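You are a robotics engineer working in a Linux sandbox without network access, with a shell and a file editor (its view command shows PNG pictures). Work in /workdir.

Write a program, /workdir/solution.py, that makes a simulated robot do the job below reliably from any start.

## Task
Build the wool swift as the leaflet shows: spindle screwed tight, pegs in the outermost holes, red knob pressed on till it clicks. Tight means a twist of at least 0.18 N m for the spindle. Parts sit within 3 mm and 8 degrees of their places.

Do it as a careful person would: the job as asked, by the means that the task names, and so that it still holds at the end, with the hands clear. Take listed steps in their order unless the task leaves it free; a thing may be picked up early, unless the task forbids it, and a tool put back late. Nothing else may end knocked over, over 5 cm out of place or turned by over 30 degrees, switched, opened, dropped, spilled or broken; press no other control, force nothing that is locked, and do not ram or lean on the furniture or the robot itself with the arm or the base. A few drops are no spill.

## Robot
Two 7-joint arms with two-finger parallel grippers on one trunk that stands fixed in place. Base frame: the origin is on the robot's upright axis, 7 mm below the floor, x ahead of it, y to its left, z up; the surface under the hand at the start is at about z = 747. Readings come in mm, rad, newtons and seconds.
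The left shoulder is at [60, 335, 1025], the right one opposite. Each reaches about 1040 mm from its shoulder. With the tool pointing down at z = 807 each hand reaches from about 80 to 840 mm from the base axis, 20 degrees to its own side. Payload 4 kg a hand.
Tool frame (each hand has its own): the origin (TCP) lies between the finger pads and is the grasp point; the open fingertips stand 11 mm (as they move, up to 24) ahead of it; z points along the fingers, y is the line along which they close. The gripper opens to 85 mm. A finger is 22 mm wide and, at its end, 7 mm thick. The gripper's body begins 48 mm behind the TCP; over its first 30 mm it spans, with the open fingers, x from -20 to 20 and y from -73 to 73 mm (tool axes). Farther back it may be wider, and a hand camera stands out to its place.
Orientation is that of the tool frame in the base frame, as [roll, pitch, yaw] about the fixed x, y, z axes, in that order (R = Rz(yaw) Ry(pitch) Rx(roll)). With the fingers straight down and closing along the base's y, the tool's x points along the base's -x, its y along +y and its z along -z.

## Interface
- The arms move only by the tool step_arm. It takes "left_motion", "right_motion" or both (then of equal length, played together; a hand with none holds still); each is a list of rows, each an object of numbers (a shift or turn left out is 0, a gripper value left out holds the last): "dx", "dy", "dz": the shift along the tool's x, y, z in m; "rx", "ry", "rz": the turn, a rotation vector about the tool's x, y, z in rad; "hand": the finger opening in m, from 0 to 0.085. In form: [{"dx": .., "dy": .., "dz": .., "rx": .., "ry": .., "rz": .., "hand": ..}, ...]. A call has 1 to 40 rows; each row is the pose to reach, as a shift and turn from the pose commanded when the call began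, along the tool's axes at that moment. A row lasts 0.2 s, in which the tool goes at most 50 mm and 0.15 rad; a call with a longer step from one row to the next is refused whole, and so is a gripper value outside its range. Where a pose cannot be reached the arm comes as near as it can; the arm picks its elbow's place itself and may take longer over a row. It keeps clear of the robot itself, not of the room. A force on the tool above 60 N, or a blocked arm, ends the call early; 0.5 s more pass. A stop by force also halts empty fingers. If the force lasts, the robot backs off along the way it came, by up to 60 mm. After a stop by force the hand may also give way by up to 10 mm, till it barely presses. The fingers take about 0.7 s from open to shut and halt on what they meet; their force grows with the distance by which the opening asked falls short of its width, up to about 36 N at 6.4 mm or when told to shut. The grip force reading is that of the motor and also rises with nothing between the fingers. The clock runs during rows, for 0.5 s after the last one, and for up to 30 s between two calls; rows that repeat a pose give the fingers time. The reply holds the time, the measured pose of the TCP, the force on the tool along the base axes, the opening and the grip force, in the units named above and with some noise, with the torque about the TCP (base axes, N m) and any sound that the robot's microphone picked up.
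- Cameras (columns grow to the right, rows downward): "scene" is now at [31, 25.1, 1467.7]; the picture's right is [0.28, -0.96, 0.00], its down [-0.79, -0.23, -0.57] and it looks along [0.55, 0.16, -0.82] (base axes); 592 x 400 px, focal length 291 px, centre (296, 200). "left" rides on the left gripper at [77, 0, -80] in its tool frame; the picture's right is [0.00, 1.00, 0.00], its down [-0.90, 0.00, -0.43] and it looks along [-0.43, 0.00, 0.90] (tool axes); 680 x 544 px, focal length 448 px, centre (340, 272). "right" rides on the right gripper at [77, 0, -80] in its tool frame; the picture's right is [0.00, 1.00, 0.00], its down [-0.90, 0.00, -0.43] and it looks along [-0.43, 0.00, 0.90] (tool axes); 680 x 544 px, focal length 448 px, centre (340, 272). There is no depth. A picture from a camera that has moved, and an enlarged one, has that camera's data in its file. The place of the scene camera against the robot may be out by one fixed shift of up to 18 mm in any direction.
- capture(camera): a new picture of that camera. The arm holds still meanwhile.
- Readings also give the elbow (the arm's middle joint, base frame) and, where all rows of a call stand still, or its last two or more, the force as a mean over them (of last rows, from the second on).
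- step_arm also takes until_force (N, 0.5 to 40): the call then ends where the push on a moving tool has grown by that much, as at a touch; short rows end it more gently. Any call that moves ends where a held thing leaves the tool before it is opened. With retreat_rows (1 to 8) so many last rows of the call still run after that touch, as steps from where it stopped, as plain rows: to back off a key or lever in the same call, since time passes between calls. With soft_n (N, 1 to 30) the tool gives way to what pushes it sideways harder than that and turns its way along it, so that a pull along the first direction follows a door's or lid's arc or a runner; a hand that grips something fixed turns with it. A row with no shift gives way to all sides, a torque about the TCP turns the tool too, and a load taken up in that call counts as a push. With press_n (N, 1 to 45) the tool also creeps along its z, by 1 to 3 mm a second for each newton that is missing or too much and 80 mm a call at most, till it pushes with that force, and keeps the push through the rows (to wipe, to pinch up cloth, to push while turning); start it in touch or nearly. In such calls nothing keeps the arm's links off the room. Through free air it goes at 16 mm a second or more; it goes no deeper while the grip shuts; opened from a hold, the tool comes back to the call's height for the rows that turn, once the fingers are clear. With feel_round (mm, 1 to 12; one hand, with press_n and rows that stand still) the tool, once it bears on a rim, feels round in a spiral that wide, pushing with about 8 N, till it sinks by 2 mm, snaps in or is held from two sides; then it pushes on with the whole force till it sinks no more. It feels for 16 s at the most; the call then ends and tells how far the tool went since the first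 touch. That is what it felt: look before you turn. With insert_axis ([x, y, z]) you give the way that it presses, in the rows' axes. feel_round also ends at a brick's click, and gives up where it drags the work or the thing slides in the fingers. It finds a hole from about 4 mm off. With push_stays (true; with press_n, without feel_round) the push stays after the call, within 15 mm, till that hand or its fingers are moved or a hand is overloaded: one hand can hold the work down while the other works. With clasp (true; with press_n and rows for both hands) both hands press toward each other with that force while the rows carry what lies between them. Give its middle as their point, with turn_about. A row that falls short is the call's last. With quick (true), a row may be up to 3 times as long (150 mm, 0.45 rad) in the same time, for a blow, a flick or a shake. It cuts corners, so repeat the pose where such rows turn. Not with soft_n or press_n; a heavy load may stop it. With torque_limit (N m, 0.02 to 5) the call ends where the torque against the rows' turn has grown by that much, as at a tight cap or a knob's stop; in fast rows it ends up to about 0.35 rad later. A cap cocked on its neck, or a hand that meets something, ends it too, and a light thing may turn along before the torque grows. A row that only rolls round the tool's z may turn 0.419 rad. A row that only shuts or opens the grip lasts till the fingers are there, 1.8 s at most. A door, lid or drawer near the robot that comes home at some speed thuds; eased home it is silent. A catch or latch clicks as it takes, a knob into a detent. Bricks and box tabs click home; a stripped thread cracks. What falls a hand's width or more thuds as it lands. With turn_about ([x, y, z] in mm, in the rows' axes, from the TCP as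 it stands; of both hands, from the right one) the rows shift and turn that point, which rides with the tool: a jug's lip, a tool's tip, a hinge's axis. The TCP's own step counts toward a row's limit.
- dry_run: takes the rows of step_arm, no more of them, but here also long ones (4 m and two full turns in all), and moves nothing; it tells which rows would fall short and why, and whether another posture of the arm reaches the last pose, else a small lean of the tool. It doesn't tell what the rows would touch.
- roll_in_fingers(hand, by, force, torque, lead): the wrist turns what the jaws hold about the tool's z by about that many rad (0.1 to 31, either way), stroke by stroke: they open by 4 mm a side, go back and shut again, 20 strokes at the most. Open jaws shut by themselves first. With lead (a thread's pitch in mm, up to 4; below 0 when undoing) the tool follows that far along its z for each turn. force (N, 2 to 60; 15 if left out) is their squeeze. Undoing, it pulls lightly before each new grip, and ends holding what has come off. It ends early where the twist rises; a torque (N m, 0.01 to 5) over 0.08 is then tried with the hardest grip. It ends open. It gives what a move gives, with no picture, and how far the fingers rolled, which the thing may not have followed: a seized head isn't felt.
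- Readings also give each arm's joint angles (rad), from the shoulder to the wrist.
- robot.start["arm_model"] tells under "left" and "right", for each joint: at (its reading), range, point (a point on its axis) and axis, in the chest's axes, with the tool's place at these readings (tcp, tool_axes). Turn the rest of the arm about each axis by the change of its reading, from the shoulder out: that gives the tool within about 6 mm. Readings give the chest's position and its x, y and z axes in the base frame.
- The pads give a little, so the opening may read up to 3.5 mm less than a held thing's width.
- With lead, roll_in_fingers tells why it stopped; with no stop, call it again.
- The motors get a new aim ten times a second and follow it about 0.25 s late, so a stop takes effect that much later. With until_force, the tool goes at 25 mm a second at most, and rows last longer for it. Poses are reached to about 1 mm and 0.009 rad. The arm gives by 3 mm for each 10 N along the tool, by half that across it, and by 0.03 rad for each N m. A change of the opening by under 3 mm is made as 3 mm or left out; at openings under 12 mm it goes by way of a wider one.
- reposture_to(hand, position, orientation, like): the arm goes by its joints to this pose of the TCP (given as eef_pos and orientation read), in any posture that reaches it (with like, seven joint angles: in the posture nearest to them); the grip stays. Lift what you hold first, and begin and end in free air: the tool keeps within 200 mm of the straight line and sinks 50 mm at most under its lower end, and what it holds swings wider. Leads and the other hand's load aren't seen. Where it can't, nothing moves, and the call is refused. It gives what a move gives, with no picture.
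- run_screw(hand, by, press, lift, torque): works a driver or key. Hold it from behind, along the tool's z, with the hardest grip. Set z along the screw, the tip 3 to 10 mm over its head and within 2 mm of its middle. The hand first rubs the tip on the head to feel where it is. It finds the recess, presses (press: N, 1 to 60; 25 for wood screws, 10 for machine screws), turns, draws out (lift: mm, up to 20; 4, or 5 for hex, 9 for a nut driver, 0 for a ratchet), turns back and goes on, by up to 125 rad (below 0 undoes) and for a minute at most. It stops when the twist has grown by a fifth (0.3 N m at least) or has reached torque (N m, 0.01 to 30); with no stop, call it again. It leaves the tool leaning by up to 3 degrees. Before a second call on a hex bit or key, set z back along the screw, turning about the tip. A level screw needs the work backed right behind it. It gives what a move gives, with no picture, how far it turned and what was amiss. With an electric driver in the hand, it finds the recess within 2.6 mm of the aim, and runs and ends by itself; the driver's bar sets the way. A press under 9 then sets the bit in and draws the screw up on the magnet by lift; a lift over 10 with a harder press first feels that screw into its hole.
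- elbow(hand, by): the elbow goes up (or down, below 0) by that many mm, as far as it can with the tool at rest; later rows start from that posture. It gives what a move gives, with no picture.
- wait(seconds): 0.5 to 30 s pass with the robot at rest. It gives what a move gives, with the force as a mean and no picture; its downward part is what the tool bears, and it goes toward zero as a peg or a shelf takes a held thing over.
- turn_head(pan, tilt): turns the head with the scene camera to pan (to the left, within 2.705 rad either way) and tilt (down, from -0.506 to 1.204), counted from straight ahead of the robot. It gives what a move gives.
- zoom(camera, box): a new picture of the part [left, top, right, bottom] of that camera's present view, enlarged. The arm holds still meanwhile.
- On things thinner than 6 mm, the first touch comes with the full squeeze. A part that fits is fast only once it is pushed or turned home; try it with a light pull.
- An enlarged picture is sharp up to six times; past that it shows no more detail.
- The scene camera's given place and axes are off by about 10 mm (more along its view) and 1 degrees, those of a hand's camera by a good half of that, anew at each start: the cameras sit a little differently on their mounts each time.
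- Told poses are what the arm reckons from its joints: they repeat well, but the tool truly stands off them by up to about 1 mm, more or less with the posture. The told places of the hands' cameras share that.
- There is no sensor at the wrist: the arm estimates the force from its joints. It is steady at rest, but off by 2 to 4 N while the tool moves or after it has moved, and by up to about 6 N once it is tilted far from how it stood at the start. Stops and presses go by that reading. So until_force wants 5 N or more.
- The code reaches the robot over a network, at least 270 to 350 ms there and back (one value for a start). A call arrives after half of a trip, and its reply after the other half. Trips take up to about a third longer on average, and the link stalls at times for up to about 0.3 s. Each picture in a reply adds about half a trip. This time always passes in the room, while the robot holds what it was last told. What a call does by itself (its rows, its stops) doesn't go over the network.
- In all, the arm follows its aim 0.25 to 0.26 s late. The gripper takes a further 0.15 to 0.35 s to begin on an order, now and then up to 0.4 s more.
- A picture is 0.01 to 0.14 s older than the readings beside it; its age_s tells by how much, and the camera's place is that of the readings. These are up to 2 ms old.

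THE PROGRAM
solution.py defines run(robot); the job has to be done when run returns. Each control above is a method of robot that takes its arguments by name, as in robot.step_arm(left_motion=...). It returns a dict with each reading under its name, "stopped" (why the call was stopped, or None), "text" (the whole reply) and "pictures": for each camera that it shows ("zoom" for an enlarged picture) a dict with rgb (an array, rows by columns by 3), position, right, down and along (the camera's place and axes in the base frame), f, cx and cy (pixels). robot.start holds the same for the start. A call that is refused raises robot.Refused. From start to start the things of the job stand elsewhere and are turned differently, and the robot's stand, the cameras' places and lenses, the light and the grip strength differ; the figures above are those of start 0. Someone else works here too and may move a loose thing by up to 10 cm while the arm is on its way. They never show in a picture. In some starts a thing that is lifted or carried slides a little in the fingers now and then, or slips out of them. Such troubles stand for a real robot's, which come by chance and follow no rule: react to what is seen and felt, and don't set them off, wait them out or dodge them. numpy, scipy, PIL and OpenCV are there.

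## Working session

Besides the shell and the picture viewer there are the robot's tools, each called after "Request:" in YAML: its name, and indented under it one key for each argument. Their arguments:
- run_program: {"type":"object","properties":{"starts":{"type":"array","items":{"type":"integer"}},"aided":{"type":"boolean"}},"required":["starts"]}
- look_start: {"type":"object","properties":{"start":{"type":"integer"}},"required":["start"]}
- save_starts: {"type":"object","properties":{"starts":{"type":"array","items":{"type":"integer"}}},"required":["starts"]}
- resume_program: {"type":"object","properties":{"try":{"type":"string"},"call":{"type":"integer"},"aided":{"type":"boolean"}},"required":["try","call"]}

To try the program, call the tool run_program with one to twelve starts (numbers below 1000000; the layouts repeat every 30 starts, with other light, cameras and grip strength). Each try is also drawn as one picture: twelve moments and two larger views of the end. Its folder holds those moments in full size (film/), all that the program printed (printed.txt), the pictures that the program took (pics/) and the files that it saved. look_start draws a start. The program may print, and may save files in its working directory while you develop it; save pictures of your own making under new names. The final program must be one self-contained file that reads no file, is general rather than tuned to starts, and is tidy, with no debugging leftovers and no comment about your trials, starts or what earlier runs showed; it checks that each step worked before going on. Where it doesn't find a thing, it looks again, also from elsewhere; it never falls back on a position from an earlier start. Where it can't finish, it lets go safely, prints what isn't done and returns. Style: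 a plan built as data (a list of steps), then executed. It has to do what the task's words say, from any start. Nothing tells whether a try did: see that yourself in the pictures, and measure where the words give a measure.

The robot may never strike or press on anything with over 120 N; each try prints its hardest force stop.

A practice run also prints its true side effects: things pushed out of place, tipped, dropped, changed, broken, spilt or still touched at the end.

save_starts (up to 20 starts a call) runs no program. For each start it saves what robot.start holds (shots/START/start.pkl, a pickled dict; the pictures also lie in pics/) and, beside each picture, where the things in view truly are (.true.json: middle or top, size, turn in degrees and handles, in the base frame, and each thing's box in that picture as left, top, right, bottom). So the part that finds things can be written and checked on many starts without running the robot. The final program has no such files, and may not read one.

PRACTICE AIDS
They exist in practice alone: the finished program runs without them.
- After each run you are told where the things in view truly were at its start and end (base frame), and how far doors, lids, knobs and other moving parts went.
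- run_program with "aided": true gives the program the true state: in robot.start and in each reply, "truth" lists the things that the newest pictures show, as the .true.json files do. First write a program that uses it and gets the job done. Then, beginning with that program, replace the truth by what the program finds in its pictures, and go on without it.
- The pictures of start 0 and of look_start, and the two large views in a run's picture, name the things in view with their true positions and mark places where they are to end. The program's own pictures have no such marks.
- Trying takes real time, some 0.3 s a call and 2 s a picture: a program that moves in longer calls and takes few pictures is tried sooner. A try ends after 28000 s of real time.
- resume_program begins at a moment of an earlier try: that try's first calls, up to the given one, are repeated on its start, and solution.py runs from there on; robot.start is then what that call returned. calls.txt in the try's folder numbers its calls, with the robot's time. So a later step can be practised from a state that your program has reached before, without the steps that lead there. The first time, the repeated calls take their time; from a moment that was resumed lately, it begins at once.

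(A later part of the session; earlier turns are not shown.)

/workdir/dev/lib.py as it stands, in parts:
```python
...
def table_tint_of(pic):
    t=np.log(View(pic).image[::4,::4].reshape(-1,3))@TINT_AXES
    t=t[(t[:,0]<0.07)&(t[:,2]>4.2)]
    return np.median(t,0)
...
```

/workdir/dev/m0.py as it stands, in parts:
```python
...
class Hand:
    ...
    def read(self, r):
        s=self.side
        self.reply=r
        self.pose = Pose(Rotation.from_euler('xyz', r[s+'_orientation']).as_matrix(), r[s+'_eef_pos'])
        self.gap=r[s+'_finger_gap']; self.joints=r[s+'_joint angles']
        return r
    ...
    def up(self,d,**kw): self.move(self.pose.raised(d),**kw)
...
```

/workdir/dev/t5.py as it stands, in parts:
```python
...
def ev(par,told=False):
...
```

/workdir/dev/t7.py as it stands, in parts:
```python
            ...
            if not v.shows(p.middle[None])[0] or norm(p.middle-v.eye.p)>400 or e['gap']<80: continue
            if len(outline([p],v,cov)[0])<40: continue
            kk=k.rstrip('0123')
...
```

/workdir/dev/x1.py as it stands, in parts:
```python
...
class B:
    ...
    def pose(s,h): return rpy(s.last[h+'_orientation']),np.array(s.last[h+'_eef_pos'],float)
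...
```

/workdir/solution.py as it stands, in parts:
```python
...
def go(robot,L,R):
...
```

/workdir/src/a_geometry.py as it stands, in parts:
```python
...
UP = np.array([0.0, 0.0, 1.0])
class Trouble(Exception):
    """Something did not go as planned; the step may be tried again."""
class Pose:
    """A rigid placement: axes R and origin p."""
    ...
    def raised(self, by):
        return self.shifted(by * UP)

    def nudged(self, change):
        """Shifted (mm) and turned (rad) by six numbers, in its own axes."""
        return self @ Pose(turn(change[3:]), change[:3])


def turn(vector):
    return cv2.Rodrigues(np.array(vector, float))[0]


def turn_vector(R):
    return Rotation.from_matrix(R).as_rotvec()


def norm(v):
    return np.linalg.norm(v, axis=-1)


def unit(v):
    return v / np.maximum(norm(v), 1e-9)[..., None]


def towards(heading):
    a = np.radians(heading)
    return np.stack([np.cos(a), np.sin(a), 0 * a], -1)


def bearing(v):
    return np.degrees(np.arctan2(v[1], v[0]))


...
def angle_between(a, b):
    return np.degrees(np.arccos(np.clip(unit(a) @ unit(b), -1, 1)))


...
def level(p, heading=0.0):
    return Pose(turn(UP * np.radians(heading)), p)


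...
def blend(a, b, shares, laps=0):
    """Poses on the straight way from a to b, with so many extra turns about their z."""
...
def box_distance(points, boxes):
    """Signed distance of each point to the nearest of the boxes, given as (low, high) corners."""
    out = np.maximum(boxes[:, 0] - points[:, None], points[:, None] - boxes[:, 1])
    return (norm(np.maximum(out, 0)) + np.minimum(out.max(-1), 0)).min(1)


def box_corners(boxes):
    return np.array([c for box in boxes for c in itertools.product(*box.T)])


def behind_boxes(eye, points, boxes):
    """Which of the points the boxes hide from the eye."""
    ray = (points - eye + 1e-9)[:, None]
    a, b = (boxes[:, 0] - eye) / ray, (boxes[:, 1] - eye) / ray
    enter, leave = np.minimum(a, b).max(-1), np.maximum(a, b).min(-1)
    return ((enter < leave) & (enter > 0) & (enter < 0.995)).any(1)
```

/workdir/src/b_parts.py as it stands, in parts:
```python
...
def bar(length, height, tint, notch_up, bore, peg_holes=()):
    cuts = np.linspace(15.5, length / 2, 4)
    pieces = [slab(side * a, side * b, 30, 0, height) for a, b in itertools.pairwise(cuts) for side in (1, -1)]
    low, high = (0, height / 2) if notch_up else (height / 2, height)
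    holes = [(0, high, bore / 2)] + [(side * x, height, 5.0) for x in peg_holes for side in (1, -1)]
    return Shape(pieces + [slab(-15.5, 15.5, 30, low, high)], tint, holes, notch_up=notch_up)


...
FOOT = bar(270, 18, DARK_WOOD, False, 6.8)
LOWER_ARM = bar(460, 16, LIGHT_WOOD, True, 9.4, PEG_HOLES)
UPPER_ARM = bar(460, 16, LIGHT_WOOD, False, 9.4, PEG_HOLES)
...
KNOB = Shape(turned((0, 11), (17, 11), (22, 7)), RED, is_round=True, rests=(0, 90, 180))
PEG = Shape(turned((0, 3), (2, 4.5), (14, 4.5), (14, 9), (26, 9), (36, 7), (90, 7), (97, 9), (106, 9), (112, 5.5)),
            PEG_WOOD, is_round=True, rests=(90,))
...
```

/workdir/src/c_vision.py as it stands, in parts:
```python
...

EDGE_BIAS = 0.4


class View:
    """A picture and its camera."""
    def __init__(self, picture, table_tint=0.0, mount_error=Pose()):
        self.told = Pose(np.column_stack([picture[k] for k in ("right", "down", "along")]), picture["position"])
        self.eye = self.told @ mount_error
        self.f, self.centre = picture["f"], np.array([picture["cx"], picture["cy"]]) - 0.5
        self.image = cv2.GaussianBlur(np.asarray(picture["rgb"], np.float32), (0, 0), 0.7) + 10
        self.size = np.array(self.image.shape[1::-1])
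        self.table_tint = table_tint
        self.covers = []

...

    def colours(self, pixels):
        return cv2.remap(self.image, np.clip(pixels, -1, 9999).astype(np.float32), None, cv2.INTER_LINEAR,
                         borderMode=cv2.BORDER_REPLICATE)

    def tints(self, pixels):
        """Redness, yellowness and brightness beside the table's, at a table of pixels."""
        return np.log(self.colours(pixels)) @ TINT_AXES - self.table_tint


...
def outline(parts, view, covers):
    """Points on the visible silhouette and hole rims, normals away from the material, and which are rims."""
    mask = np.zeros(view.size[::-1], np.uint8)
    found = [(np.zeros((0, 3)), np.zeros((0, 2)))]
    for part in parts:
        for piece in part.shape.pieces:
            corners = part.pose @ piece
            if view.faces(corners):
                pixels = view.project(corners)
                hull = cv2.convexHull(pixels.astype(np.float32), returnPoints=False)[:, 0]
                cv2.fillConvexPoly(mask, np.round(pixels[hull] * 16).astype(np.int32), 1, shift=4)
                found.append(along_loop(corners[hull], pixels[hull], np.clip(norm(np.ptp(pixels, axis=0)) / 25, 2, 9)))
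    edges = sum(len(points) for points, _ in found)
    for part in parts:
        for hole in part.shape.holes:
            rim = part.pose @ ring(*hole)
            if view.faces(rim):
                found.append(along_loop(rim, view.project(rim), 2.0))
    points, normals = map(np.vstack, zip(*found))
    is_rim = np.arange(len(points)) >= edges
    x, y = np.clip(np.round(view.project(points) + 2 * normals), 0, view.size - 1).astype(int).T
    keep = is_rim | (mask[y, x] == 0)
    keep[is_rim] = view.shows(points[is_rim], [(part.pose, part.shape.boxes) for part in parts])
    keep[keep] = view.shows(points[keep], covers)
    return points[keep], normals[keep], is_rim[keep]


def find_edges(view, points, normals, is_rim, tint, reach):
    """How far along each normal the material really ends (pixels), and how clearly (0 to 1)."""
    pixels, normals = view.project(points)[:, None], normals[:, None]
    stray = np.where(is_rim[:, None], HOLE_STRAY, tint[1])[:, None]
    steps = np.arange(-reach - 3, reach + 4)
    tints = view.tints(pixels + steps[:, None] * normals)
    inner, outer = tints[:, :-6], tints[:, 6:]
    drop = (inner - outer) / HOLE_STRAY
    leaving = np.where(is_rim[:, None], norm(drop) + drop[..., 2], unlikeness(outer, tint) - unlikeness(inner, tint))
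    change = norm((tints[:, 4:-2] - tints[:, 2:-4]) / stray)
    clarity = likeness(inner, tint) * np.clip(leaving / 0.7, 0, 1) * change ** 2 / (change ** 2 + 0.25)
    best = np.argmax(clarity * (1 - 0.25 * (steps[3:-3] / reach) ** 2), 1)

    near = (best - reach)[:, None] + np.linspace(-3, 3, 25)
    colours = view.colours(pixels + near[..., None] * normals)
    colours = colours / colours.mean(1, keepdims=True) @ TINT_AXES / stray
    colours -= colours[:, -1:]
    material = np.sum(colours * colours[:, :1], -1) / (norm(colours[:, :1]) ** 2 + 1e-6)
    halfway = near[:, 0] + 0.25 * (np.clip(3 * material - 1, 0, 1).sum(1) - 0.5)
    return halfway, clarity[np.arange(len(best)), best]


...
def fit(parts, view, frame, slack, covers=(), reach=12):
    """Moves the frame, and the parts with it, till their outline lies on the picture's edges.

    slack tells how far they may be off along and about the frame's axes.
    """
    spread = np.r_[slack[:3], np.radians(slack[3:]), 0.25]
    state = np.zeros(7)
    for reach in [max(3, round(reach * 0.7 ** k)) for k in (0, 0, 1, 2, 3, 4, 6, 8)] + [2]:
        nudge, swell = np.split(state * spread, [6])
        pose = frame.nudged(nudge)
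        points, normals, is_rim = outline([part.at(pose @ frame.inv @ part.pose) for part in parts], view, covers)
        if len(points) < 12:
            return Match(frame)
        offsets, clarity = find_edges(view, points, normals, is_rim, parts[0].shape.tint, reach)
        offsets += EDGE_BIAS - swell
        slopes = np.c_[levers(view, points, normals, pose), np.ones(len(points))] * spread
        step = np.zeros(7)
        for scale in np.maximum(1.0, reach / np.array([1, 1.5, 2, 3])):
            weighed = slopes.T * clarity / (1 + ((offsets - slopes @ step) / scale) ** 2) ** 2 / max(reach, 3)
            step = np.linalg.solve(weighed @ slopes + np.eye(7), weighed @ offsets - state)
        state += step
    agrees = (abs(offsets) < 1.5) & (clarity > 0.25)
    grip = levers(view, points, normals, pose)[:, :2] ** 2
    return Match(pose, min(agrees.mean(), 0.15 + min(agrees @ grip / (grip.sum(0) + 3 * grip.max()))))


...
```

View /workdir/tmp/m.png

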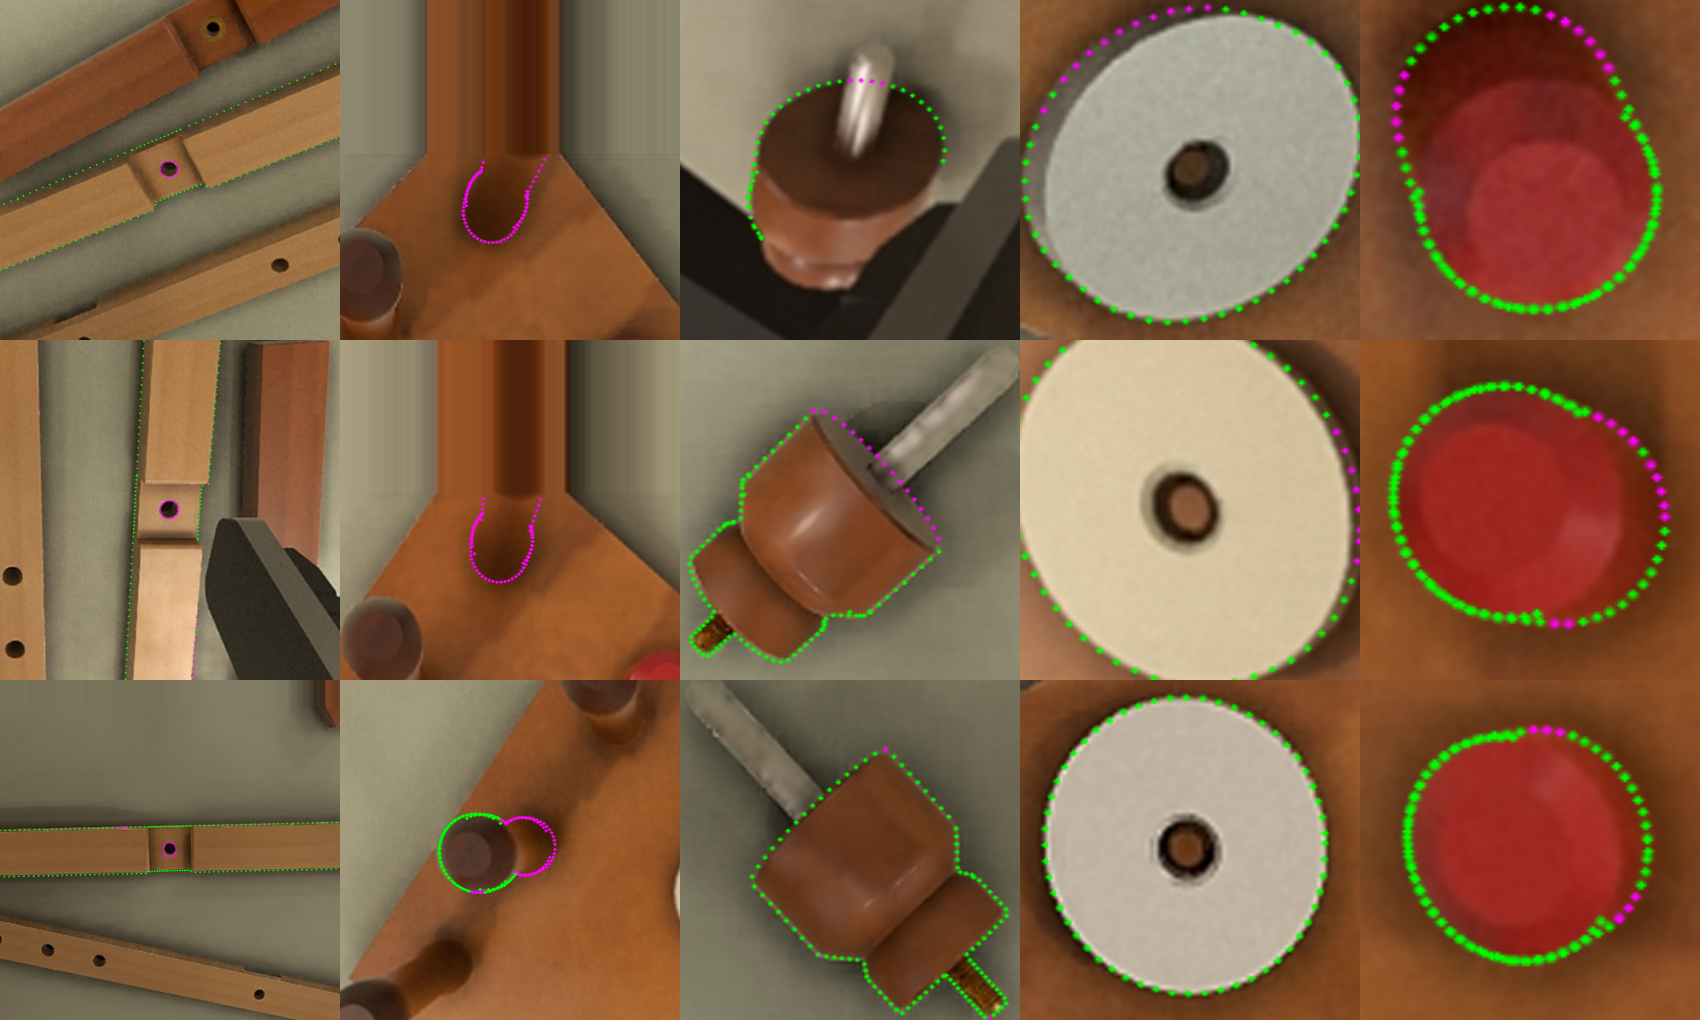

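```bash
cd /workdir && python - <<'E'
s=open('src/c_vision.py').read()
s=s.replace("""    x, y = np.clip(np.round(view""","""    normals[is_rim] *= -1
    x, y = np.clip(np.round(view""")
open('src/c_vision.py','w').write(s)
s=open('dev/t7.py').read()
s=s.replace("            if len(outline","            if k[:3]=='peg': cov.append((p.pose,np.array([[(-40,-40,54),(40,40,55)]],float)))\n            if len(outline")
s=s.replace("            w={","""            pts,n,r=outline([q],v,cov); o,c=find_edges(v,pts,n,r,q.shape.tint,3); dep=(pts-v.eye.p)@v.eye.z
            RES.setdefault(kk,[]).append(np.c_[q.pose.inv@pts,(o+.4)*dep/v.f,r][c>.4])
            w={""").replace("R={};","RES={};R={};")
s+='''
for k,a in RES.items():
    a=np.vstack(a); r=a[:,4]>0
    if r.any(): print(k,'rim centre',np.median(a[r&(abs(a[:,0])<20),3]).round(2),'peg rim',np.median(a[r&(abs(a[:,0])>20),3]).round(2) if k in('upper','lower') else '')
    a=a[~r]; b=np.round(a[:,2]/3)*3
    print(k,' '.join('%d:%.1f'%(z,np.median(a[b==z,3])) for z in np.unique(b) if (b==z).sum()>10))
'''
open('dev/t7.py','w').write(s)
E
python dev/t7.py
```

```text
base 91 [ 0.36  0.04 -0.24] [0.61 0.67 0.38] [0.51 0.82 0.99 1.  ] [0.16 0.4  0.63 0.99 1.64]
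foot 39 [ 0.04  0.18 -0.29] [0.76 0.78 0.37] [0.59 0.73 0.93 1.  ] [0.02 0.02 0.04 0.17 0.54]
peg 100 [ 0.1 -0.1 -0. ] [0.49 0.66 0.04] [0.27 0.62 0.89 0.97] [0. 0. 0. 0. 0.]
block 33 [ 0.32 -0.47  0.29] [1.06 0.7  0.32] [0.87 0.91 0.99 1.  ] [0. 0. 0. 0. 0.]
upper 24 [ 0.15 -0.14  0.18] [0.43 0.53 0.48] [0.62 0.91 0.99 1.  ] [0.01 0.01 0.02 0.03 0.75]
washer 24 [ 0.03 -0.23  0.58] [0.41 0.52 0.23] [0.79 1.   1.   1.  ] [0. 0. 0. 0. 0.]
knob 28 [ 0.39 -0.14  0.21] [0.47 0.52 0.09] [0.88 0.91 0.96 1.  ] [0. 0. 0. 0. 0.]
spindle 31 [ 0.11 -0.26 -0.35] [0.44 0.42 0.16] [0.59 0.89 0.98 1.  ] [0. 0. 0. 0. 0.]
lower 31 [ 0.03  0.03 -0.12] [0.59 0.4  0.27] [0.9  0.95 0.99 1.  ] [0.38 0.45 0.6  0.82 1.02]
base rim centre 0.2 peg rim 
base 0:-0.3 3:0.0 6:0.2 9:0.1 12:0.2 15:0.3 18:-0.1
foot rim centre 0.17 peg rim 
foot 0:-0.4 3:0.0 6:0.2 9:0.1 12:0.2 15:0.3 18:-0.0
peg 15:-0.2 18:-0.2 21:-0.1 24:-0.1 27:-0.2 30:-0.3 33:-0.5 54:-0.0 57:-0.0 60:-0.0 63:-0.1 66:-0.1 69:-0.1 72:-0.1 75:-0.1 78:-0.1 81:-0.2 84:0.0 87:0.0 90:0.3 93:0.4 96:0.0 99:-0.1 102:-0.1 105:0.0 108:0.1 111:0.2
block 0:0.0 21:0.1
upper rim centre 0.79 peg rim 0.39
upper 0:0.2 3:1.0 6:0.8 9:0.5 12:0.7 15:0.4
washer 0:0.4 9:0.5
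knob 0:0.1 3:-0.1 6:0.0 9:0.1 12:0.2 15:0.2 18:0.2 21:-0.1
spindle 0:-0.3 3:0.0 6:0.1 9:0.1 12:-0.2 15:-0.2 18:-0.2 21:-0.3 24:-0.3 27:-0.3 30:0.1 33:-0.3 36:-0.4 39:-0.4 42:-0.4 45:-0.4 48:-0.3 51:-0.3 54:-0.2
lower rim centre 0.62 peg rim 0.33
lower 0:0.1 3:0.3 6:0.3 9:0.1 12:0.4 15:0.2
```

```bash
cd /workdir && python - <<'E'
s=open('src/c_vision.py').read()
s=s.replace('''np.float32), (0, 0), 0.7) + 10''','''np.float32) ** 2, (0, 0), 0.7) + 1''')
s=s.replace("np.log(self.colours(pixels)) @","np.log(np.sqrt(self.light(pixels)) + 10) @").replace("def colours","def light").replace("view.colours(","view.light(")
s=s.replace("EDGE_BIAS = 0.4\n\n\n","").replace("offsets += EDGE_BIAS - swell","offsets -= swell")
open('src/c_vision.py','w').write(s)
s=open('src/b_parts.py').read()
s=s.replace("9.4, PEG","8.5, PEG").replace("height, 5.0)","height, 4.75)").replace("(26, 9), (36, 7), (90, 7), (97, 9)","(26, 9), (34, 7), (88, 7), (96, 9)")
open('src/b_parts.py','w').write(s)
s=open('dev/lib.py').read()
s=s.replace("np.log(View(pic).image[::4,::4].reshape(-1,3))","np.log(View(pic).image[::4,::4].reshape(-1,3)**.5+10)")
open('dev/lib.py','w').write(s)
s=open('dev/t7.py').read().replace("(o+.4)","o"); open('dev/t7.py','w').write(s)
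E
python dev/t4.py | cut -c1-14 | tr '\n' ' '; python dev/t7.py; cd dev;  python -c "
from t5 import *
for par in [(85.1,11.1,11,1.5,4),(85.5,11.5,11,1.6,4.3),(85.3,11.5,11,1.6,4.3)]: ev(par)
"
```

```text
base 91 [ 0.33  0.03 -0.46] [0.64 0.7  0.41] [0.55 0.78 0.99 1.  ] [0.16 0.4  0.62 0.95 1.62]
foot 39 [ 0.03  0.25 -0.43] [0.83 0.86 0.4 ] [0.44 0.67 0.95 1.  ] [0.02 0.03 0.04 0.17 0.54]
peg 100 [ 0.1  -0.19 -0.02] [0.43 0.42 0.03] [0.27 0.6  0.89 0.97] [0. 0. 0. 0. 0.]
block 33 [ 0.3  -0.43 -0.12] [1.15 0.78 0.18] [0.83 0.91 0.99 1.  ] [0. 0. 0. 0. 0.]
upper 24 [ 0.05 -0.13  0.03] [0.37 0.53 0.37] [0.62 1.   1.   1.  ] [0.01 0.01 0.02 0.03 0.71]
washer 24 [ 0.06 -0.2   0.14] [0.36 0.51 0.12] [0.63 0.86 1.   1.  ] [0. 0. 0. 0. 0.]
knob 28 [ 0.35 -0.12  0.07] [0.46 0.53 0.07] [0.82 0.9  0.95 0.99] [0. 0. 0. 0. 0.]
spindle 31 [ 0.19 -0.24 -0.45] [0.47 0.47 0.15] [0.55 0.76 0.97 1.  ] [0. 0. 0. 0. 0.]
lower 31 [ 0.02  0.01 -0.11] [0.62 0.39 0.3 ] [0.92 0.95 1.   1.  ] [0.38 0.44 0.6  0.82 1.02]
base rim centre 0.03 peg rim 
base 0:-0.5 3:-0.2 6:-0.1 9:-0.1 12:0.0 15:0.1 18:-0.3
foot rim centre -0.18 peg rim 
foot 0:-0.6 3:-0.2 6:0.0 9:-0.2 12:0.0 15:0.1 18:-0.2
peg 15:-0.2 18:-0.3 21:-0.2 24:-0.2 27:-0.2 30:-0.3 33:-0.1 54:-0.2 57:-0.2 60:-0.2 63:-0.1 66:-0.1 69:-0.2 72:-0.2 75:-0.2 78:-0.2 81:-0.2 84:-0.1 87:0.0 90:-0.2 93:0.0 96:-0.1 99:-0.2 102:-0.2 105:-0.1 108:-0.0 111:-0.0
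block 0:-0.1 21:-0.0
upper rim centre -0.01 peg rim -0.2
upper 0:-0.2 3:0.6 6:0.1 9:-0.0 12:0.3 15:0.0
washer 0:0.0 9:0.1
knob 0:-0.1 3:-0.3 6:-0.2 9:-0.1 12:-0.0 15:0.0 18:0.1 21:-0.1
spindle 0:-0.3 3:-0.1 6:-0.0 9:-0.0 12:-0.2 15:-0.3 18:-0.4 21:-0.4 24:-0.5 27:-0.5 30:-0.1 33:-0.4 36:-0.6 39:-0.6 42:-0.6 45:-0.6 48:-0.6 51:-0.5 54:-0.3
lower rim centre -0.14 peg rim -0.22
lower 0:-0.2 3:-0.1 6:-0.2 9:-0.1 12:-0.1 15:-0.2
(85.1, 11.1, 11, 1.5, 4) [ 0.47  0.06 -0.03  0.01 -0.05  0.03  0.91] [0.25 0.3  0.35 0.06 0.09 0.1  0.02] [0.2  0.19 0.24 0.09 0.09 0.1  0.03]
(85.5, 11.5, 11, 1.6, 4.3) [ 0.04  0.05  0.02  0.   -0.04  0.    0.94] [0.25 0.3  0.38 0.06 0.09 0.09 0.03] [0.21 0.19 0.25 0.09 0.09 0.08 0.01]
(85.3, 11.5, 11, 1.6, 4.3) [ 0.19  0.05 -0.19  0.   -0.01  0.01  0.94] [0.25 0.3  0.37 0.06 0.08 0.09 0.03] [0.21 0.19 0.25 0.09 0.09 0.09 0.01]Traceback (most recent call last):
  File "/workdir/dev/t4.py", line 37, in <module>
    v.covers=[]; v.eye=v.told.nudged(y[:6]); m=fit([Part('',finger_pads(85.1),v.tool)],v,v.tool,[3,3,3,3,3,3],reach=10); d.append(np.r_[(v.tool.inv@m.pose).p,np.degrees(turn_vector((v.tool.inv@m.pose).R)),m.support])
                                                            ^^^^^^^^^^^
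NameError: name 'finger_pads' is not defined. Did you mean: 'finger_boxes'?
```

```bash
cd /workdir && cat > src/b_parts.py <<'E'


# ---------------------------------------------------------------- the kit

# Redness, yellowness and brightness beside the table's, then how far each of them strays.
DARK_WOOD = np.array([[0.45, 0.28, -0.65], [0.16, 0.35, 1.2]])
LIGHT_WOOD = np.array([[0.27, 0.27, -0.28], [0.08, 0.15, 0.8]])
BLOCK_WOOD = np.array([[0.41, 0.38, -0.55], [0.14, 0.25, 1.2]])
PEG_WOOD = np.array([[0.38, 0.12, -1.25], [0.22, 0.20, 0.4]])
WHITE = np.array([[0.04, 0.00, 0.15], [0.06, 0.10, 0.3]])
RED = np.array([[1.10, -0.06, -0.80], [0.33, 0.25, 1.0]])
BLACK = np.array([[0.02, -0.05, -1.40], [0.20, 0.30, 0.4]])
BARE_TABLE = np.array([[-0.01, 0.00, -0.10], [0.04, 0.09, 0.8]])
HOLE_STRAY = np.array([0.15, 0.25, 0.3])
TINT_AXES = np.array([[1, -1, 0], [0, 1, -1], [1 / 3, 1 / 3, 1 / 3]]).T

OUTER_HOLE = 210.0
ANY_HEADING = range(0, 360, 15)


@dataclass(eq=False)
class Shape:
    """A part's form, with its origin under its middle and z up as it is fitted."""
    pieces: list                # convex pieces, each as its corners
    tint: np.ndarray
    rims: list = ()             # the rims of its holes, seen from above
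    faint: list = ()            # more pieces, too faint to look for
    is_round: bool = False
    notch_up: bool = None
    rests: tuple = (0,)         # the rolls about its x in which it may lie on the table
    pinch: tuple = None         # the height and width where it is gripped, and how far the fingertips pass that

    def __post_init__(self):
        pieces = [*self.pieces, *self.faint]
        self.corners = np.vstack(pieces)
        self.boxes = np.array([(piece.min(0), piece.max(0)) for piece in pieces])
        self.size = np.ptp(self.corners, axis=0)
        self.middle = UP * self.size[2] / 2
        if self.is_round:
            self.skin = np.vstack([np.vstack(spaced(*np.split(piece[::2], 2))) for piece in pieces])
        else:
            self.skin = np.array([p for box in self.boxes for p in itertools.product(*map(spaced, *box))])

    def resting(self, roll):
        """The pose in which it lies, rolled so far about its x, with its middle over the origin."""
        pose = Pose(turn([np.radians(roll), 0, 0])) @ Pose(p=-self.middle)
        return pose.raised(-(pose @ self.corners)[:, 2].min())


def spaced(a, b):
    return np.linspace(a, b, int(np.max(abs(b - a)) / 10) + 2)


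def ring(z, radius, x=0.0):
    return radius * towards(np.arange(32) * 360 / 32) + (x, 0, z)


def turned(*profile):
    """The pieces of a lathe-turned form, given by (height, radius) pairs."""
    return [np.vstack([ring(*a), ring(*b)]) for a, b in itertools.pairwise(profile) if b[0] > a[0]]


def slab(x0, x1, width, z0, z1):
    return box_corners(np.array([[(x0, -width / 2, z0), (x1, width / 2, z1)]], float))


def bar(length, height, tint, notch_up, bore, peg_holes=()):
    cuts = np.linspace(15.5, length / 2, 4)
    pieces = [slab(side * a, side * b, 30, 0, height) for a, b in itertools.pairwise(cuts) for side in (1, -1)]
    low, high = (0, height / 2) if notch_up else (height / 2, height)
    rims = [ring(high, bore / 2)] + [ring(height, 4.9, side * x) for x in peg_holes for side in (1, -1)]
    return Shape(pieces + [slab(-15.5, 15.5, 30, low, high)], tint, rims, notch_up=notch_up,
                 pinch=(height / 2, 30, height / 2 - 2))


def crossed(under, over):
    across = level((0, 0, 0), 90)
    return Shape(under.pieces + [across @ piece for piece in over.pieces], under.tint,
                 under.rims[1:] + [across @ rim for rim in over.rims], pinch=under.pinch)


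BASE = bar(270, 18, DARK_WOOD, True, 12.0)
FOOT = bar(270, 18, DARK_WOOD, False, 6.8)
LOWER_ARM = bar(460, 16, LIGHT_WOOD, True, 8.5, (130, 170, OUTER_HOLE))
UPPER_ARM = bar(460, 16, LIGHT_WOOD, False, 8.5, (130, 170, OUTER_HOLE))
SPINDLE = Shape(turned((0, 2.8), (13, 2.8), (13, 14.8), (23, 14.8), (26, 12.8), (33, 18.7), (53, 18.7)), DARK_WOOD,
                faint=turned((53, 4), (89, 4)), is_round=True, rests=(90,), pinch=(43, 38, 10))
WASHER = Shape(turned((0, 21), (9, 21)), WHITE, is_round=True, pinch=(4.5, 42, 3.5))
KNOB = Shape(turned((0, 11), (17, 11), (22, 7)), RED, is_round=True, rests=(0, 90, 180), pinch=(11, 22, 7))
PEG = Shape(turned((0, 3), (2, 4.5), (14, 4.5), (14, 9), (26, 9), (34, 7), (88, 7), (96, 9), (106, 9), (112, 5.5)),
            PEG_WOOD, is_round=True, rests=(90,), pinch=(60, 14, 16))
BLOCK = Shape([slab(-60, 60, 200, 0, 20)], BLOCK_WOOD)

PEGS = [f"peg {k + 1}" for k in range(4)]
KIT = {"base": BASE, "foot": FOOT, "lower arm": LOWER_ARM, "upper arm": UPPER_ARM, "block": BLOCK,
       "washer": WASHER, "knob": KNOB, **dict.fromkeys(PEGS, PEG), "spindle": SPINDLE}
PLACES_ON_BLOCK = {"washer": (31, 5, 20), "knob": (31, 72, 20),
                   **{name: (-34, y, 6) for name, y in zip(PEGS, (-75, -25, 25, 75))}}


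@dataclass(eq=False)
class Part:
    """A part and where it is: on its carrier (a hand or another part), or else in the room."""
    name: str
    shape: Shape
    place: Pose = None
    carrier: object = None

    pose = property(lambda self: self.carrier.pose @ self.place if self.carrier else self.place)
    middle = property(lambda self: self.pose @ self.shape.middle)
    skin = property(lambda self: self.pose @ self.shape.skin)

    def put(self, pose, carrier=None):
        self.place, self.carrier = carrier.pose.inv @ pose if carrier else pose, carrier
E
cat > src/c_vision.py <<'E'


# ---------------------------------------------------------------- seeing

SEEN = 0.6          # the share of an outline that has to lie on a picture's edges
EDGE_BIAS = 0.3     # pixels by which outlines look shrunk


class View:
    """A picture and its camera."""

    def __init__(self, picture):
        self.eye = Pose(np.column_stack([picture[k] for k in ("right", "down", "along")]), picture["position"])
        self.f, self.centre = picture["f"], np.array([picture["cx"], picture["cy"]]) - 0.5
        self.image = cv2.GaussianBlur(np.asarray(picture["rgb"], np.float32) ** 1.5, (0, 0), 0.7) + 1
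        self.size = np.array(self.image.shape[1::-1])
        self.table_tint, self.covers = 0.0, []

    def project(self, points):
        local = self.eye.inv @ points
        return self.f * local[..., :2] / np.maximum(local[..., 2:], 1e-3) + self.centre

    def faces(self, points):
        return ((points - self.eye.p) @ self.eye.z).min() > 15

    def shows(self, points, covers=()):
        """Which points are in the picture and not behind a cover, given as (pose, boxes)."""
        pixels = self.project(points)
        seen = ((pixels > 3) & (pixels < self.size - 4)).all(-1)
        for pose, boxes in [*self.covers, *covers]:
            seen[seen] = ~behind_boxes(pose.inv @ self.eye.p, pose.inv @ points[seen], boxes)
        return seen

    def light(self, pixels):
        return cv2.remap(self.image, np.clip(pixels, -1, 9999).astype(np.float32), None, cv2.INTER_LINEAR,
                         borderMode=cv2.BORDER_REPLICATE)

    def tints(self, pixels):
        """Redness, yellowness and brightness beside the table's, at a table of pixels."""
        return tints_of(self.light(pixels)) - self.table_tint

    def greenest_tint(self):
        """The tint of the table, which is the least red of the bright things."""
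        tints = tints_of(cv2.blur(self.image, (7, 7))[::7, ::7].reshape(-1, 3))
        tints = tints[tints[:, 2] > np.percentile(tints[:, 2], 90) - 0.5]
        return np.median(tints[tints[:, 0] < np.percentile(tints[:, 0], 10) + 0.025], 0)


def tints_of(light):
    return np.log(light ** (2 / 3) + 10) @ TINT_AXES


def unlikeness(tints, model):
    return norm((tints - model[0]) / model[1])


def likeness(tints, model):
    return 1 / (1 + (unlikeness(tints, model) / 2.1) ** 8)


def along_loop(loop, pixels, spacing):
    """Evenly spaced points of a closed loop, with its outward normals in the picture."""
    sides = np.roll(pixels, -1, 0) - pixels
    run = np.r_[0, np.cumsum(norm(sides))]
    at = np.arange(spacing / 2, run[-1], spacing)
    k = np.searchsorted(run, at) - 1
    share = (at - run[k]) / (run[k + 1] - run[k])
    normals = unit(sides[k, ::-1] * (1, -1))
    normals *= np.sign(np.sum(normals * (pixels[k] - pixels.mean(0))))
    return loop[k] + share[:, None] * (np.roll(loop, -1, 0)[k] - loop[k]), normals


def outline(shape, pose, view, covers):
    """Points on the visible silhouette and hole rims, normals away from the material, and which are rims."""
    mask = np.zeros(view.size[::-1], np.uint8)
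    found = [(np.zeros((0, 3)), np.zeros((0, 2)))]
    for corners in filter(view.faces, (pose @ piece for piece in shape.pieces)):
        pixels = view.project(corners)
        hull = cv2.convexHull(pixels.astype(np.float32), returnPoints=False)[:, 0]
        cv2.fillConvexPoly(mask, np.round(pixels[hull] * 16).astype(np.int32), 1, shift=4)
        found.append(along_loop(corners[hull], pixels[hull], np.clip(norm(np.ptp(pixels, axis=0)) / 25, 2, 9)))
    edges = sum(len(points) for points, _ in found)
    found += [along_loop(rim, view.project(rim), 2.0) for rim in filter(view.faces, (pose @ r for r in shape.rims))]
    points, normals = map(np.vstack, zip(*found))
    is_rim = np.arange(len(points)) >= edges
    normals[is_rim] *= -1
    x, y = np.clip(np.round(view.project(points) + 2 * normals), 0, view.size - 1).astype(int).T
    keep = mask[y, x] == 0
    keep[is_rim] = view.shows(points[is_rim], [(pose, shape.boxes)])
    keep[keep] = view.shows(points[keep], covers)
    return points[keep], normals[keep], is_rim[keep]


def find_edges(view, points, normals, is_rim, tint, reach):
    """How far along each normal the material really ends (pixels), and how clearly (0 to 1)."""
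    pixels, normals = view.project(points)[:, None], normals[:, None]
    stray = np.where(is_rim[:, None], HOLE_STRAY, tint[1])[:, None]
    steps = np.arange(-reach - 3, reach + 4)
    tints = view.tints(pixels + steps[:, None] * normals)
    inner, outer = tints[:, :-6], tints[:, 6:]
    drop = (inner - outer) / HOLE_STRAY
    leaving = np.where(is_rim[:, None], norm(drop) + drop[..., 2], unlikeness(outer, tint) - unlikeness(inner, tint))
    change = norm((tints[:, 4:-2] - tints[:, 2:-4]) / stray)
    clarity = likeness(inner, tint) * np.clip(leaving / 0.7, 0, 1) * change ** 2 / (change ** 2 + 0.25)
    best = np.argmax(clarity * (1 - 0.25 * (steps[3:-3] / reach) ** 2), 1)

    near = (best - reach)[:, None] + np.linspace(-3, 3, 25)
    colours = view.light(pixels + near[..., None] * normals)
    colours = colours / colours.mean(1, keepdims=True) @ TINT_AXES / stray
    colours -= colours[:, -1:]
    material = np.sum(colours * colours[:, :1], -1) / (norm(colours[:, :1]) ** 2 + 1e-6)
    halfway = near[:, 0] + 0.25 * (np.clip(3 * material - 1, 0, 1).sum(1) - 0.5)
    return halfway + EDGE_BIAS, clarity[np.arange(len(best)), best]


def levers(view, points, normals, frame):
    """How the points move along their normals in the picture as they are nudged in the frame's axes."""
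    local = view.eye.inv @ points
    depth = local[:, 2:]
    pull = view.f / depth * np.c_[normals, -np.sum(normals * local[:, :2] / depth, 1)] @ view.eye.R.T @ frame.R
    return np.c_[pull, np.cross(frame.inv @ points, pull)]


@dataclass
class Match:
    """Where a thing was seen, and which share of its outline agrees with that."""
    pose: Pose = None
    support: float = 0.0


def fit(shape, guess, view, slack, covers=(), frame=None, reach=12):
    """Moves a shape from the guess till its outline lies on the picture's edges.

    slack tells how far it may be off along and about the axes of the frame, which is given in the shape's own.
    """
    frame = frame or guess.inv @ level(guess @ shape.middle, guess.heading)
    spread = np.r_[slack[:3], np.radians(slack[3:]), 0.25]
    state = np.zeros(7)
    for reach in [max(3, round(reach * 0.7 ** k)) for k in (0, 0, 1, 2, 3, 4, 6, 8)] + [2]:
        nudge, swell = np.split(state * spread, [6])
        pose = guess @ frame.nudged(nudge) @ frame.inv
        points, normals, is_rim = outline(shape, pose, view, covers)
        if len(points) < 16:
            return Match(guess)
        offsets, clarity = find_edges(view, points, normals, is_rim, shape.tint, reach)
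        offsets -= swell
        pulls = levers(view, points, normals, pose @ frame)
        slopes = np.c_[pulls, np.ones(len(points))] * spread
        step = np.zeros(7)
        for scale in np.maximum(1.0, reach / np.array([1, 1.5, 2, 3])):
            weighed = slopes.T * clarity / (1 + ((offsets - slopes @ step) / scale) ** 2) ** 2 / max(reach, 3)
            step = np.linalg.solve(weighed @ slopes + np.eye(7), weighed @ offsets - state)
        state += step
    # The long edges of a bar agree wherever it is slid along them, so x and y each need their own support.
    agrees, pulls = (abs(offsets) < 1.6) & (clarity > 0.25), pulls[:, :2] ** 2
    return Match(pose, min(agrees.mean(), 0.15 + min(agrees @ pulls / (pulls.sum(0) + 3 * pulls.max()))))


def best_match(matches, enough=0.85):
    """The best of the matches; it looks no further once one is good enough."""
    best = Match()
    for match in matches:
        best = max(best, match, key=lambda m: m.support)
        if best.support >= enough:
            break
    return best


def nearby(slack):
    """Shifts to start a fit from, the smallest first."""
    shifts = itertools.product(*[(0, -1.5 * s, 1.5 * s) if s >= 3 else (0,) for s in slack[:3]])
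    return sorted(np.array(list(shifts)), key=norm)


def tool_in_picture(view, tool):
    """Where the picture shows the tool, by the black rubber faces of its open fingers."""
    rim = [(11, -26, 0), *((6.7, 7.2, 0) + 4.3 * towards(np.linspace(0, 90, 6)))]
    pad = np.array([(side * x, y, z) for x, z, _ in rim for side in (1, -1) for y in (42.75, 44.35)])
    pads, roots = Shape([pad, pad * (1, -1, 1)], BLACK), np.array([[(-15, -50, -30), (15, 50, -22)]])

    def fit_pads(match):
        for reach in (30, 10):
            match = fit(pads, match.pose, view, (5, 5, 5, 1, 1, 1), [(match.pose, roots)], Pose(), reach)
        return match

    return best_match(fit_pads(Match(tool @ Pose(p=shift))) for shift in nearby((4, 4, 4)))


def shows_notch(view, shape, pose):
    """Whether the top of a bar is broken by the dark lines of a notch."""
    x, y = np.meshgrid(np.arange(-40, 40, 0.5), (-9, -7, 7, 9))
    light = view.tints(view.project(pose @ np.dstack([x, y, 0 * x + shape.size[2]])))[..., 2]
    dips = ndimage.uniform_filter1d(ndimage.grey_closing(light, (1, 90)) - light, 4)
    return np.sort(dips[:, 30:130].max(1))[1] > 0.11


def top_view(view, low, high, height, cell):
    """The tints on a level plane, on a grid from low to high (x, y), where they are seen, and the grid."""
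    x, y = np.mgrid[low[0]:high[0]:cell, low[1]:high[1]:cell]
    grid = np.dstack([x, y, np.full(x.shape, height)])
    return view.tints(view.project(grid)), view.shows(grid), grid


class Table:
    """The table top as some views show it, and the other things that stand on it, as points to keep off."""
    LOW, HIGH, CELL = np.array([100, -950]), np.array([1300, 1000]), 5.0

    def __init__(self, views, height, covers=()):
        self.height = height
        bare = other = False
        for view in views:
            tints, seen, grid = top_view(view, self.LOW, self.HIGH, height, self.CELL)
            bare = bare | seen & (unlikeness(cv2.blur(tints, (3, 3)), BARE_TABLE) < 1)
            other = other | view.shows(grid, covers)
        labels, count = ndimage.label(ndimage.binary_opening(bare, iterations=2))
        if not count:
            raise Trouble("the table is not in sight")
        cells = np.argwhere(labels.T == 1 + np.argmax(np.bincount(labels.ravel())[1:])).astype(np.int32)
        top = cv2.fillConvexPoly(np.zeros(bare.shape, np.uint8), cv2.convexHull(cells), 1)
        self.inset = ndimage.distance_transform_edt(top) * self.CELL
        self.bounds = grid[top > 0].min(0), grid[top > 0].max(0)
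        other = ndimage.binary_opening(other & ~bare & (self.inset > 20), np.ones((9, 9)))
        # Such a thing may rise as steeply as the leaflet does from its front edge.
        rise = np.minimum(15 + 2 * self.CELL * np.cumsum(other, 0), 280)[..., None] * UP
        self.clutter = np.vstack([(grid + share * rise)[::2, ::3][other[::2, ::3]] for share in (0.4, 1)])

    def bears(self, points, margin=0.0):
        """Which points lie over the table, so far from its edges."""
        cells = np.clip((points[..., :2] - self.LOW) / self.CELL + 0.5, 0, np.array(self.inset.shape) - 1).astype(int)
        return self.inset[cells[..., 0], cells[..., 1]] > margin


def likely_places(shape, rest, view, table, bounds, covers):
    """Level frames on the table in which something of this footprint and colour may be resting."""
    cell = 2.0 if shape.is_round else 3.0
    tints, seen, grid = top_view(view, *bounds, table.height + (rest @ shape.middle)[2], cell)
    like = np.where(seen, likeness(tints, shape.tint), 0.3).astype(np.float32)
    half = int(norm(shape.size) / 2 / cell) + 8
    best, headings = np.zeros(like.shape), np.zeros(like.shape)
    for heading in range(0, 180, 12 if shape.is_round else 2):
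        stamp = np.zeros((2 * half + 1,) * 2, np.uint8)
        for piece in shape.pieces:
            flat = (level((0, 0, 0), heading) @ rest @ piece)[:, 1::-1] / cell + half
            cv2.fillConvexPoly(stamp, cv2.convexHull(np.round(flat * 16).astype(np.int32)), 1, shift=4)
        away = cv2.distanceTransform(1 - stamp, cv2.DIST_L2, 3) * cell
        around = (away > 4) & (away < 14)
        for half_turns in (0, 1) if shape.is_round else (0,):
            score = cv2.filter2D(like, -1, np.rot90(stamp / stamp.sum() - around / around.sum(), 2 * half_turns))
            headings[score > best] = heading + 180 * half_turns
            best = np.maximum(best, score)
    peaks = (best == ndimage.maximum_filter(best, 15)) & (best > 0.2)
    peaks[peaks] = table.bears(grid[peaks]) & view.shows(grid[peaks], covers)
    order = np.argsort(-best[peaks])[:5]
    return [level((x, y, table.height), h) for (x, y, _), h in zip(grid[peaks][order], headings[peaks][order])]


def search(shape, view, table, bounds, height_slack, covers):
    """Matches of a loose part that lies somewhere on the table in this picture."""
    for roll in shape.rests:
        rest = shape.resting(roll)
        slack = (8, 8, 1, 6 if roll == 90 else 0, 0, 15) if shape.is_round else (8, 8, height_slack, 1, 1, 4)
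        for place in likely_places(shape, rest, view, table, bounds, covers):
            guesses = [place @ rest]
            if roll == 90:
                guesses.append(place @ level((0, 0, 0), 180) @ rest)
            match = best_match(fit(shape, guess, view, slack, covers) for guess in guesses)
            if shape.notch_up is None or shape.notch_up == shows_notch(view, shape, match.pose):
                yield match
E
cat > src/d_hand.py <<'E'


# ---------------------------------------------------------------- a hand

UPPER_LINK, FORE_LINK, WRIST_LINK = 421.0, 314.0, 309.5
PALM_AND_CAMERA = np.array([[(-40, -42, -150), (40, 42, -68)], [(40, -16, -125), (100, 16, -74)],
                            [(-48, -48, -155), (78, 48, -116)], [(-50, -55, -360), (50, 55, -150)]], float)


def fingertip(gap):
    """How far the fingertips stand ahead of the tool's origin at this opening."""
    return np.sqrt(57 ** 2 - (gap / 2 - 5.9) ** 2) - 32.7


def finger_boxes(gap):
    y, tip = gap / 2, fingertip(gap)
    one = np.array([[(-11, y, tip - 38), (11, y + 8, tip)],
                    [(-8, y, tip - 38), (8, y + 16, tip - 3)],
                    [(-20, y, tip - 58), (20, y + 31, tip - 36)],
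                    [(-20, y, -90), (20, max(y + 31, 62), tip - 56)]])
    return np.vstack([one, np.sort(one * (1, -1, 1), axis=1)])


def row(move):
    return dict(zip(("dx", "dy", "dz", "rx", "ry", "rz"), map(float, np.r_[move.p / 1000, turn_vector(move.R)])))


class Hand:
    """One arm with its gripper and camera."""

    def __init__(self, robot, side):
        self.robot, self.side, self.sign = robot, side, 1 if side == "left" else -1
        self.shoulder = np.array([60.0, 335 * self.sign, 1025])
        self.load = None            # the part it carries
        self.is_shut = False
        self.mounts, self.table_tints = [], []
        self.call("wait", seconds=0.5)
        self.mount = self.told_mount = self.pose.inv @ self.picture().eye

    def call(self, control, **arguments):
        try:
            reply = getattr(self.robot, control)(**arguments)
        except self.robot.Refused as refusal:
            raise Trouble(f"{control} was refused: {refusal}")
        angles, position, self.gap, joints = (
            reply[f"{self.side}_{name}"] for name in ("orientation", "eef_pos", "finger_gap", "joint angles"))
        self.pose = Pose(Rotation.from_euler("xyz", angles).as_matrix(), position)
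        self.twist = -self.sign * np.degrees(joints[6])
        return reply

    def picture(self):
        return View(self.robot.capture(camera=self.side)["pictures"][self.side])

    def look(self):
        """A new view. The first few with open fingers also tell how the camera really sits on the hand."""
        view = self.picture()
        self.pose = view.eye @ self.told_mount.inv
        view.eye = self.pose @ self.mount
        if len(self.table_tints) < 5:
            self.table_tints.append(view.greenest_tint())
        view.table_tint = np.median(self.table_tints, 0)
        if len(self.mounts) < 7 and self.gap > 84.5:
            match = tool_in_picture(view, self.pose)
            if match.support > 0.75:
                error = self.told_mount.inv @ match.pose.inv @ view.eye
                self.mounts.append(np.r_[error.p, turn_vector(error.R)])
                self.mount = self.told_mount.nudged(np.median(self.mounts, 0))
                view.eye = self.pose @ self.mount
        view.covers = [(self.pose, grown(finger_boxes(self.gap), 1))]
        return view

    def posture(self, pose):
        """The arm's stretch from shoulder to wrist, and the wrist's bend and twist, with the elbow up."""
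        span = pose.p - WRIST_LINK * pose.z - self.shoulder
        stretch, along = norm(span), unit(span)
        share = np.clip((stretch ** 2 + UPPER_LINK ** 2 - FORE_LINK ** 2) / (2 * stretch), -UPPER_LINK, UPPER_LINK)
        forearm = span - share * along - np.sqrt(UPPER_LINK ** 2 - share ** 2) * unit(UP - along[2] * along)
        return stretch, angle_between(forearm, pose.z), bearing(forearm @ pose.R)

    def reaches(self, pose):
        stretch, bend, _ = self.posture(pose)
        return 285 < stretch < 718 and bend < 110

    def strain(self, *poses):
        """How awkward the worst of these poses is: about 0 to 3, or infinite when out of reach."""
        stretch, bend, twist = np.transpose([self.posture(pose) for pose in poses])
        shares = np.abs([(stretch - 505) / 205, bend / 105, twist / 145]).max(1)
        return np.sum(shares ** 4) if shares.max() < 1 else np.inf

    def clearance(self, pose, gap, points):
        """How near the hand comes to any of the points, up to 40 mm."""
        local = pose.inv @ points
        near = local[((local > (-90, -115, -400)) & (local < (140, 115, 65))).all(1)]
        return box_distance(near, np.vstack([finger_boxes(gap), PALM_AND_CAMERA])).min(initial=40)

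    def way(self, a, b, step=40.0):
        """Poses from a to b, turning the way round that the wrist can go."""
        def shares(distance, angle):
            return np.linspace(0, 1, int(max(distance / step, angle / 0.13)) + 2)[1:]

        def end_twist(path):
            return abs(np.unwrap([self.twist] + [self.posture(pose)[2] for pose in [a, *path]], period=360)[-1])

        return min((blend(a, b, shares, laps) for laps in (0, 1, -1)), key=end_twist)

    def follow(self, path, **options):
        """Plays the poses, one a row, up to a touch if until_force asks for one; gives the last reply."""
        start, batch = self.pose, 40 if options else 22
        for k in range(0, len(path), batch):
            poses = path[k:k + batch]
            reply = self.call("step_arm", **{f"{self.side}_motion": [row(start.inv @ p) for p in poses]}, **options)
            start = poses[-1]
            if "out of reach" in reply["text"]:
                raise Trouble(f"the {self.side} hand fell short")
            if reply["stopped"] and "as much as was asked" not in reply["stopped"] and "press_n" not in options:
                raise Trouble(f"the {self.side} hand was stopped: {reply['stopped']}")
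            if reply["stopped"]:
                break
        return reply

    def move(self, goal, step=40.0):
        self.follow(self.way(self.pose, goal, step) + [goal])

    def settle(self, goal, within=0.3):
        """Moves to the goal and corrects what is left over."""
        for _ in range(4):
            miss = goal.p - self.pose.p
            if norm(miss[:2]) < within and abs(miss[2]) < 1.5 and norm(turn_vector(goal.R.T @ self.pose.R)) < 0.012:
                return
            self.move(goal, 15)

    def lower(self, height, force, step):
        """Goes straight down to that height or to a touch; gives how far short it ends."""
        for _ in range(4):
            before = self.pose.p[2]
            reply = self.follow(self.way(self.pose, self.pose.raised(height - before), step), until_force=force)
            if not reply["stopped"] or self.pose.p[2] > before - 2 or self.pose.p[2] < height + 1:
                break
        return self.pose.p[2] - height

    def press(self, force, seconds, **options):
        """Pushes straight down with that force."""
        down = list(map(float, -self.pose.R[2]))
        return self.follow([self.pose] * round(5 * seconds), press_n=force, insert_axis=down, **options)

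    def grip(self, gap):
        if self.is_shut or abs(gap - self.gap) > 3:
            self.call("step_arm", **{f"{self.side}_motion": [{"hand": gap / 1000}]})
        self.is_shut = gap == 0
E
cat >> src/a_geometry.py <<'E'


def grown(boxes, by):
    return boxes + np.array([[-by], [by]])
E
grep -n "roll_in\|press_n" runs/008_start23/calls.txt runs/011_start23/calls.txt | cut -c1-330 | head; grep -i -m6 "felt\|feel\|rolled" runs/0{08,11,12,13}_start23/printed.txt | cut -c1-420
```

```text
runs/008_start23/calls.txt:61:61 151.5 s roll_in_fingers
runs/008_start23/calls.txt:63:63 213.6 s roll_in_fingers
runs/008_start23/calls.txt:65:65 243.4 s roll_in_fingers
runs/011_start23/calls.txt:61:61 151.5 s roll_in_fingers
runs/011_start23/calls.txt:63:63 213.6 s roll_in_fingers
runs/011_start23/calls.txt:65:65 243.4 s roll_in_fingers
runs/008_start23/printed.txt:roll_in_fingers r 151.5 [440.1   9.5 789.6] e [ 0.1 -1.2 -1.7] F [-0.7, -0.2, 0.5] T [-0.04, -0.06, 0.01] g 54.8 0.1 ['fingers rolled: 12.008', 'strokes: 5']
runs/008_start23/printed.txt:roll_in_fingers r 213.6 [439.6  10.4 789.8] e [-0.5  0.9  0.2] F [-2.5, -1.2, 0.4] T [0.18, -0.53, 0.04] g 54.8 0.0 ['fingers rolled: 12.008', 'strokes: 5']
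runs/008_start23/printed.txt:roll_in_fingers r 243.4 [438.3  10.8 789.8] e [-1.3  0.4  0. ] F [-0.2, -0.7, 1.0] T [0.12, -0.13, -0.02] g 55.1 0.0 ['fingers rolled: 3.875', 'strokes: 3', 'stopped: the twist at the wrist rose to the torque asked for']
```

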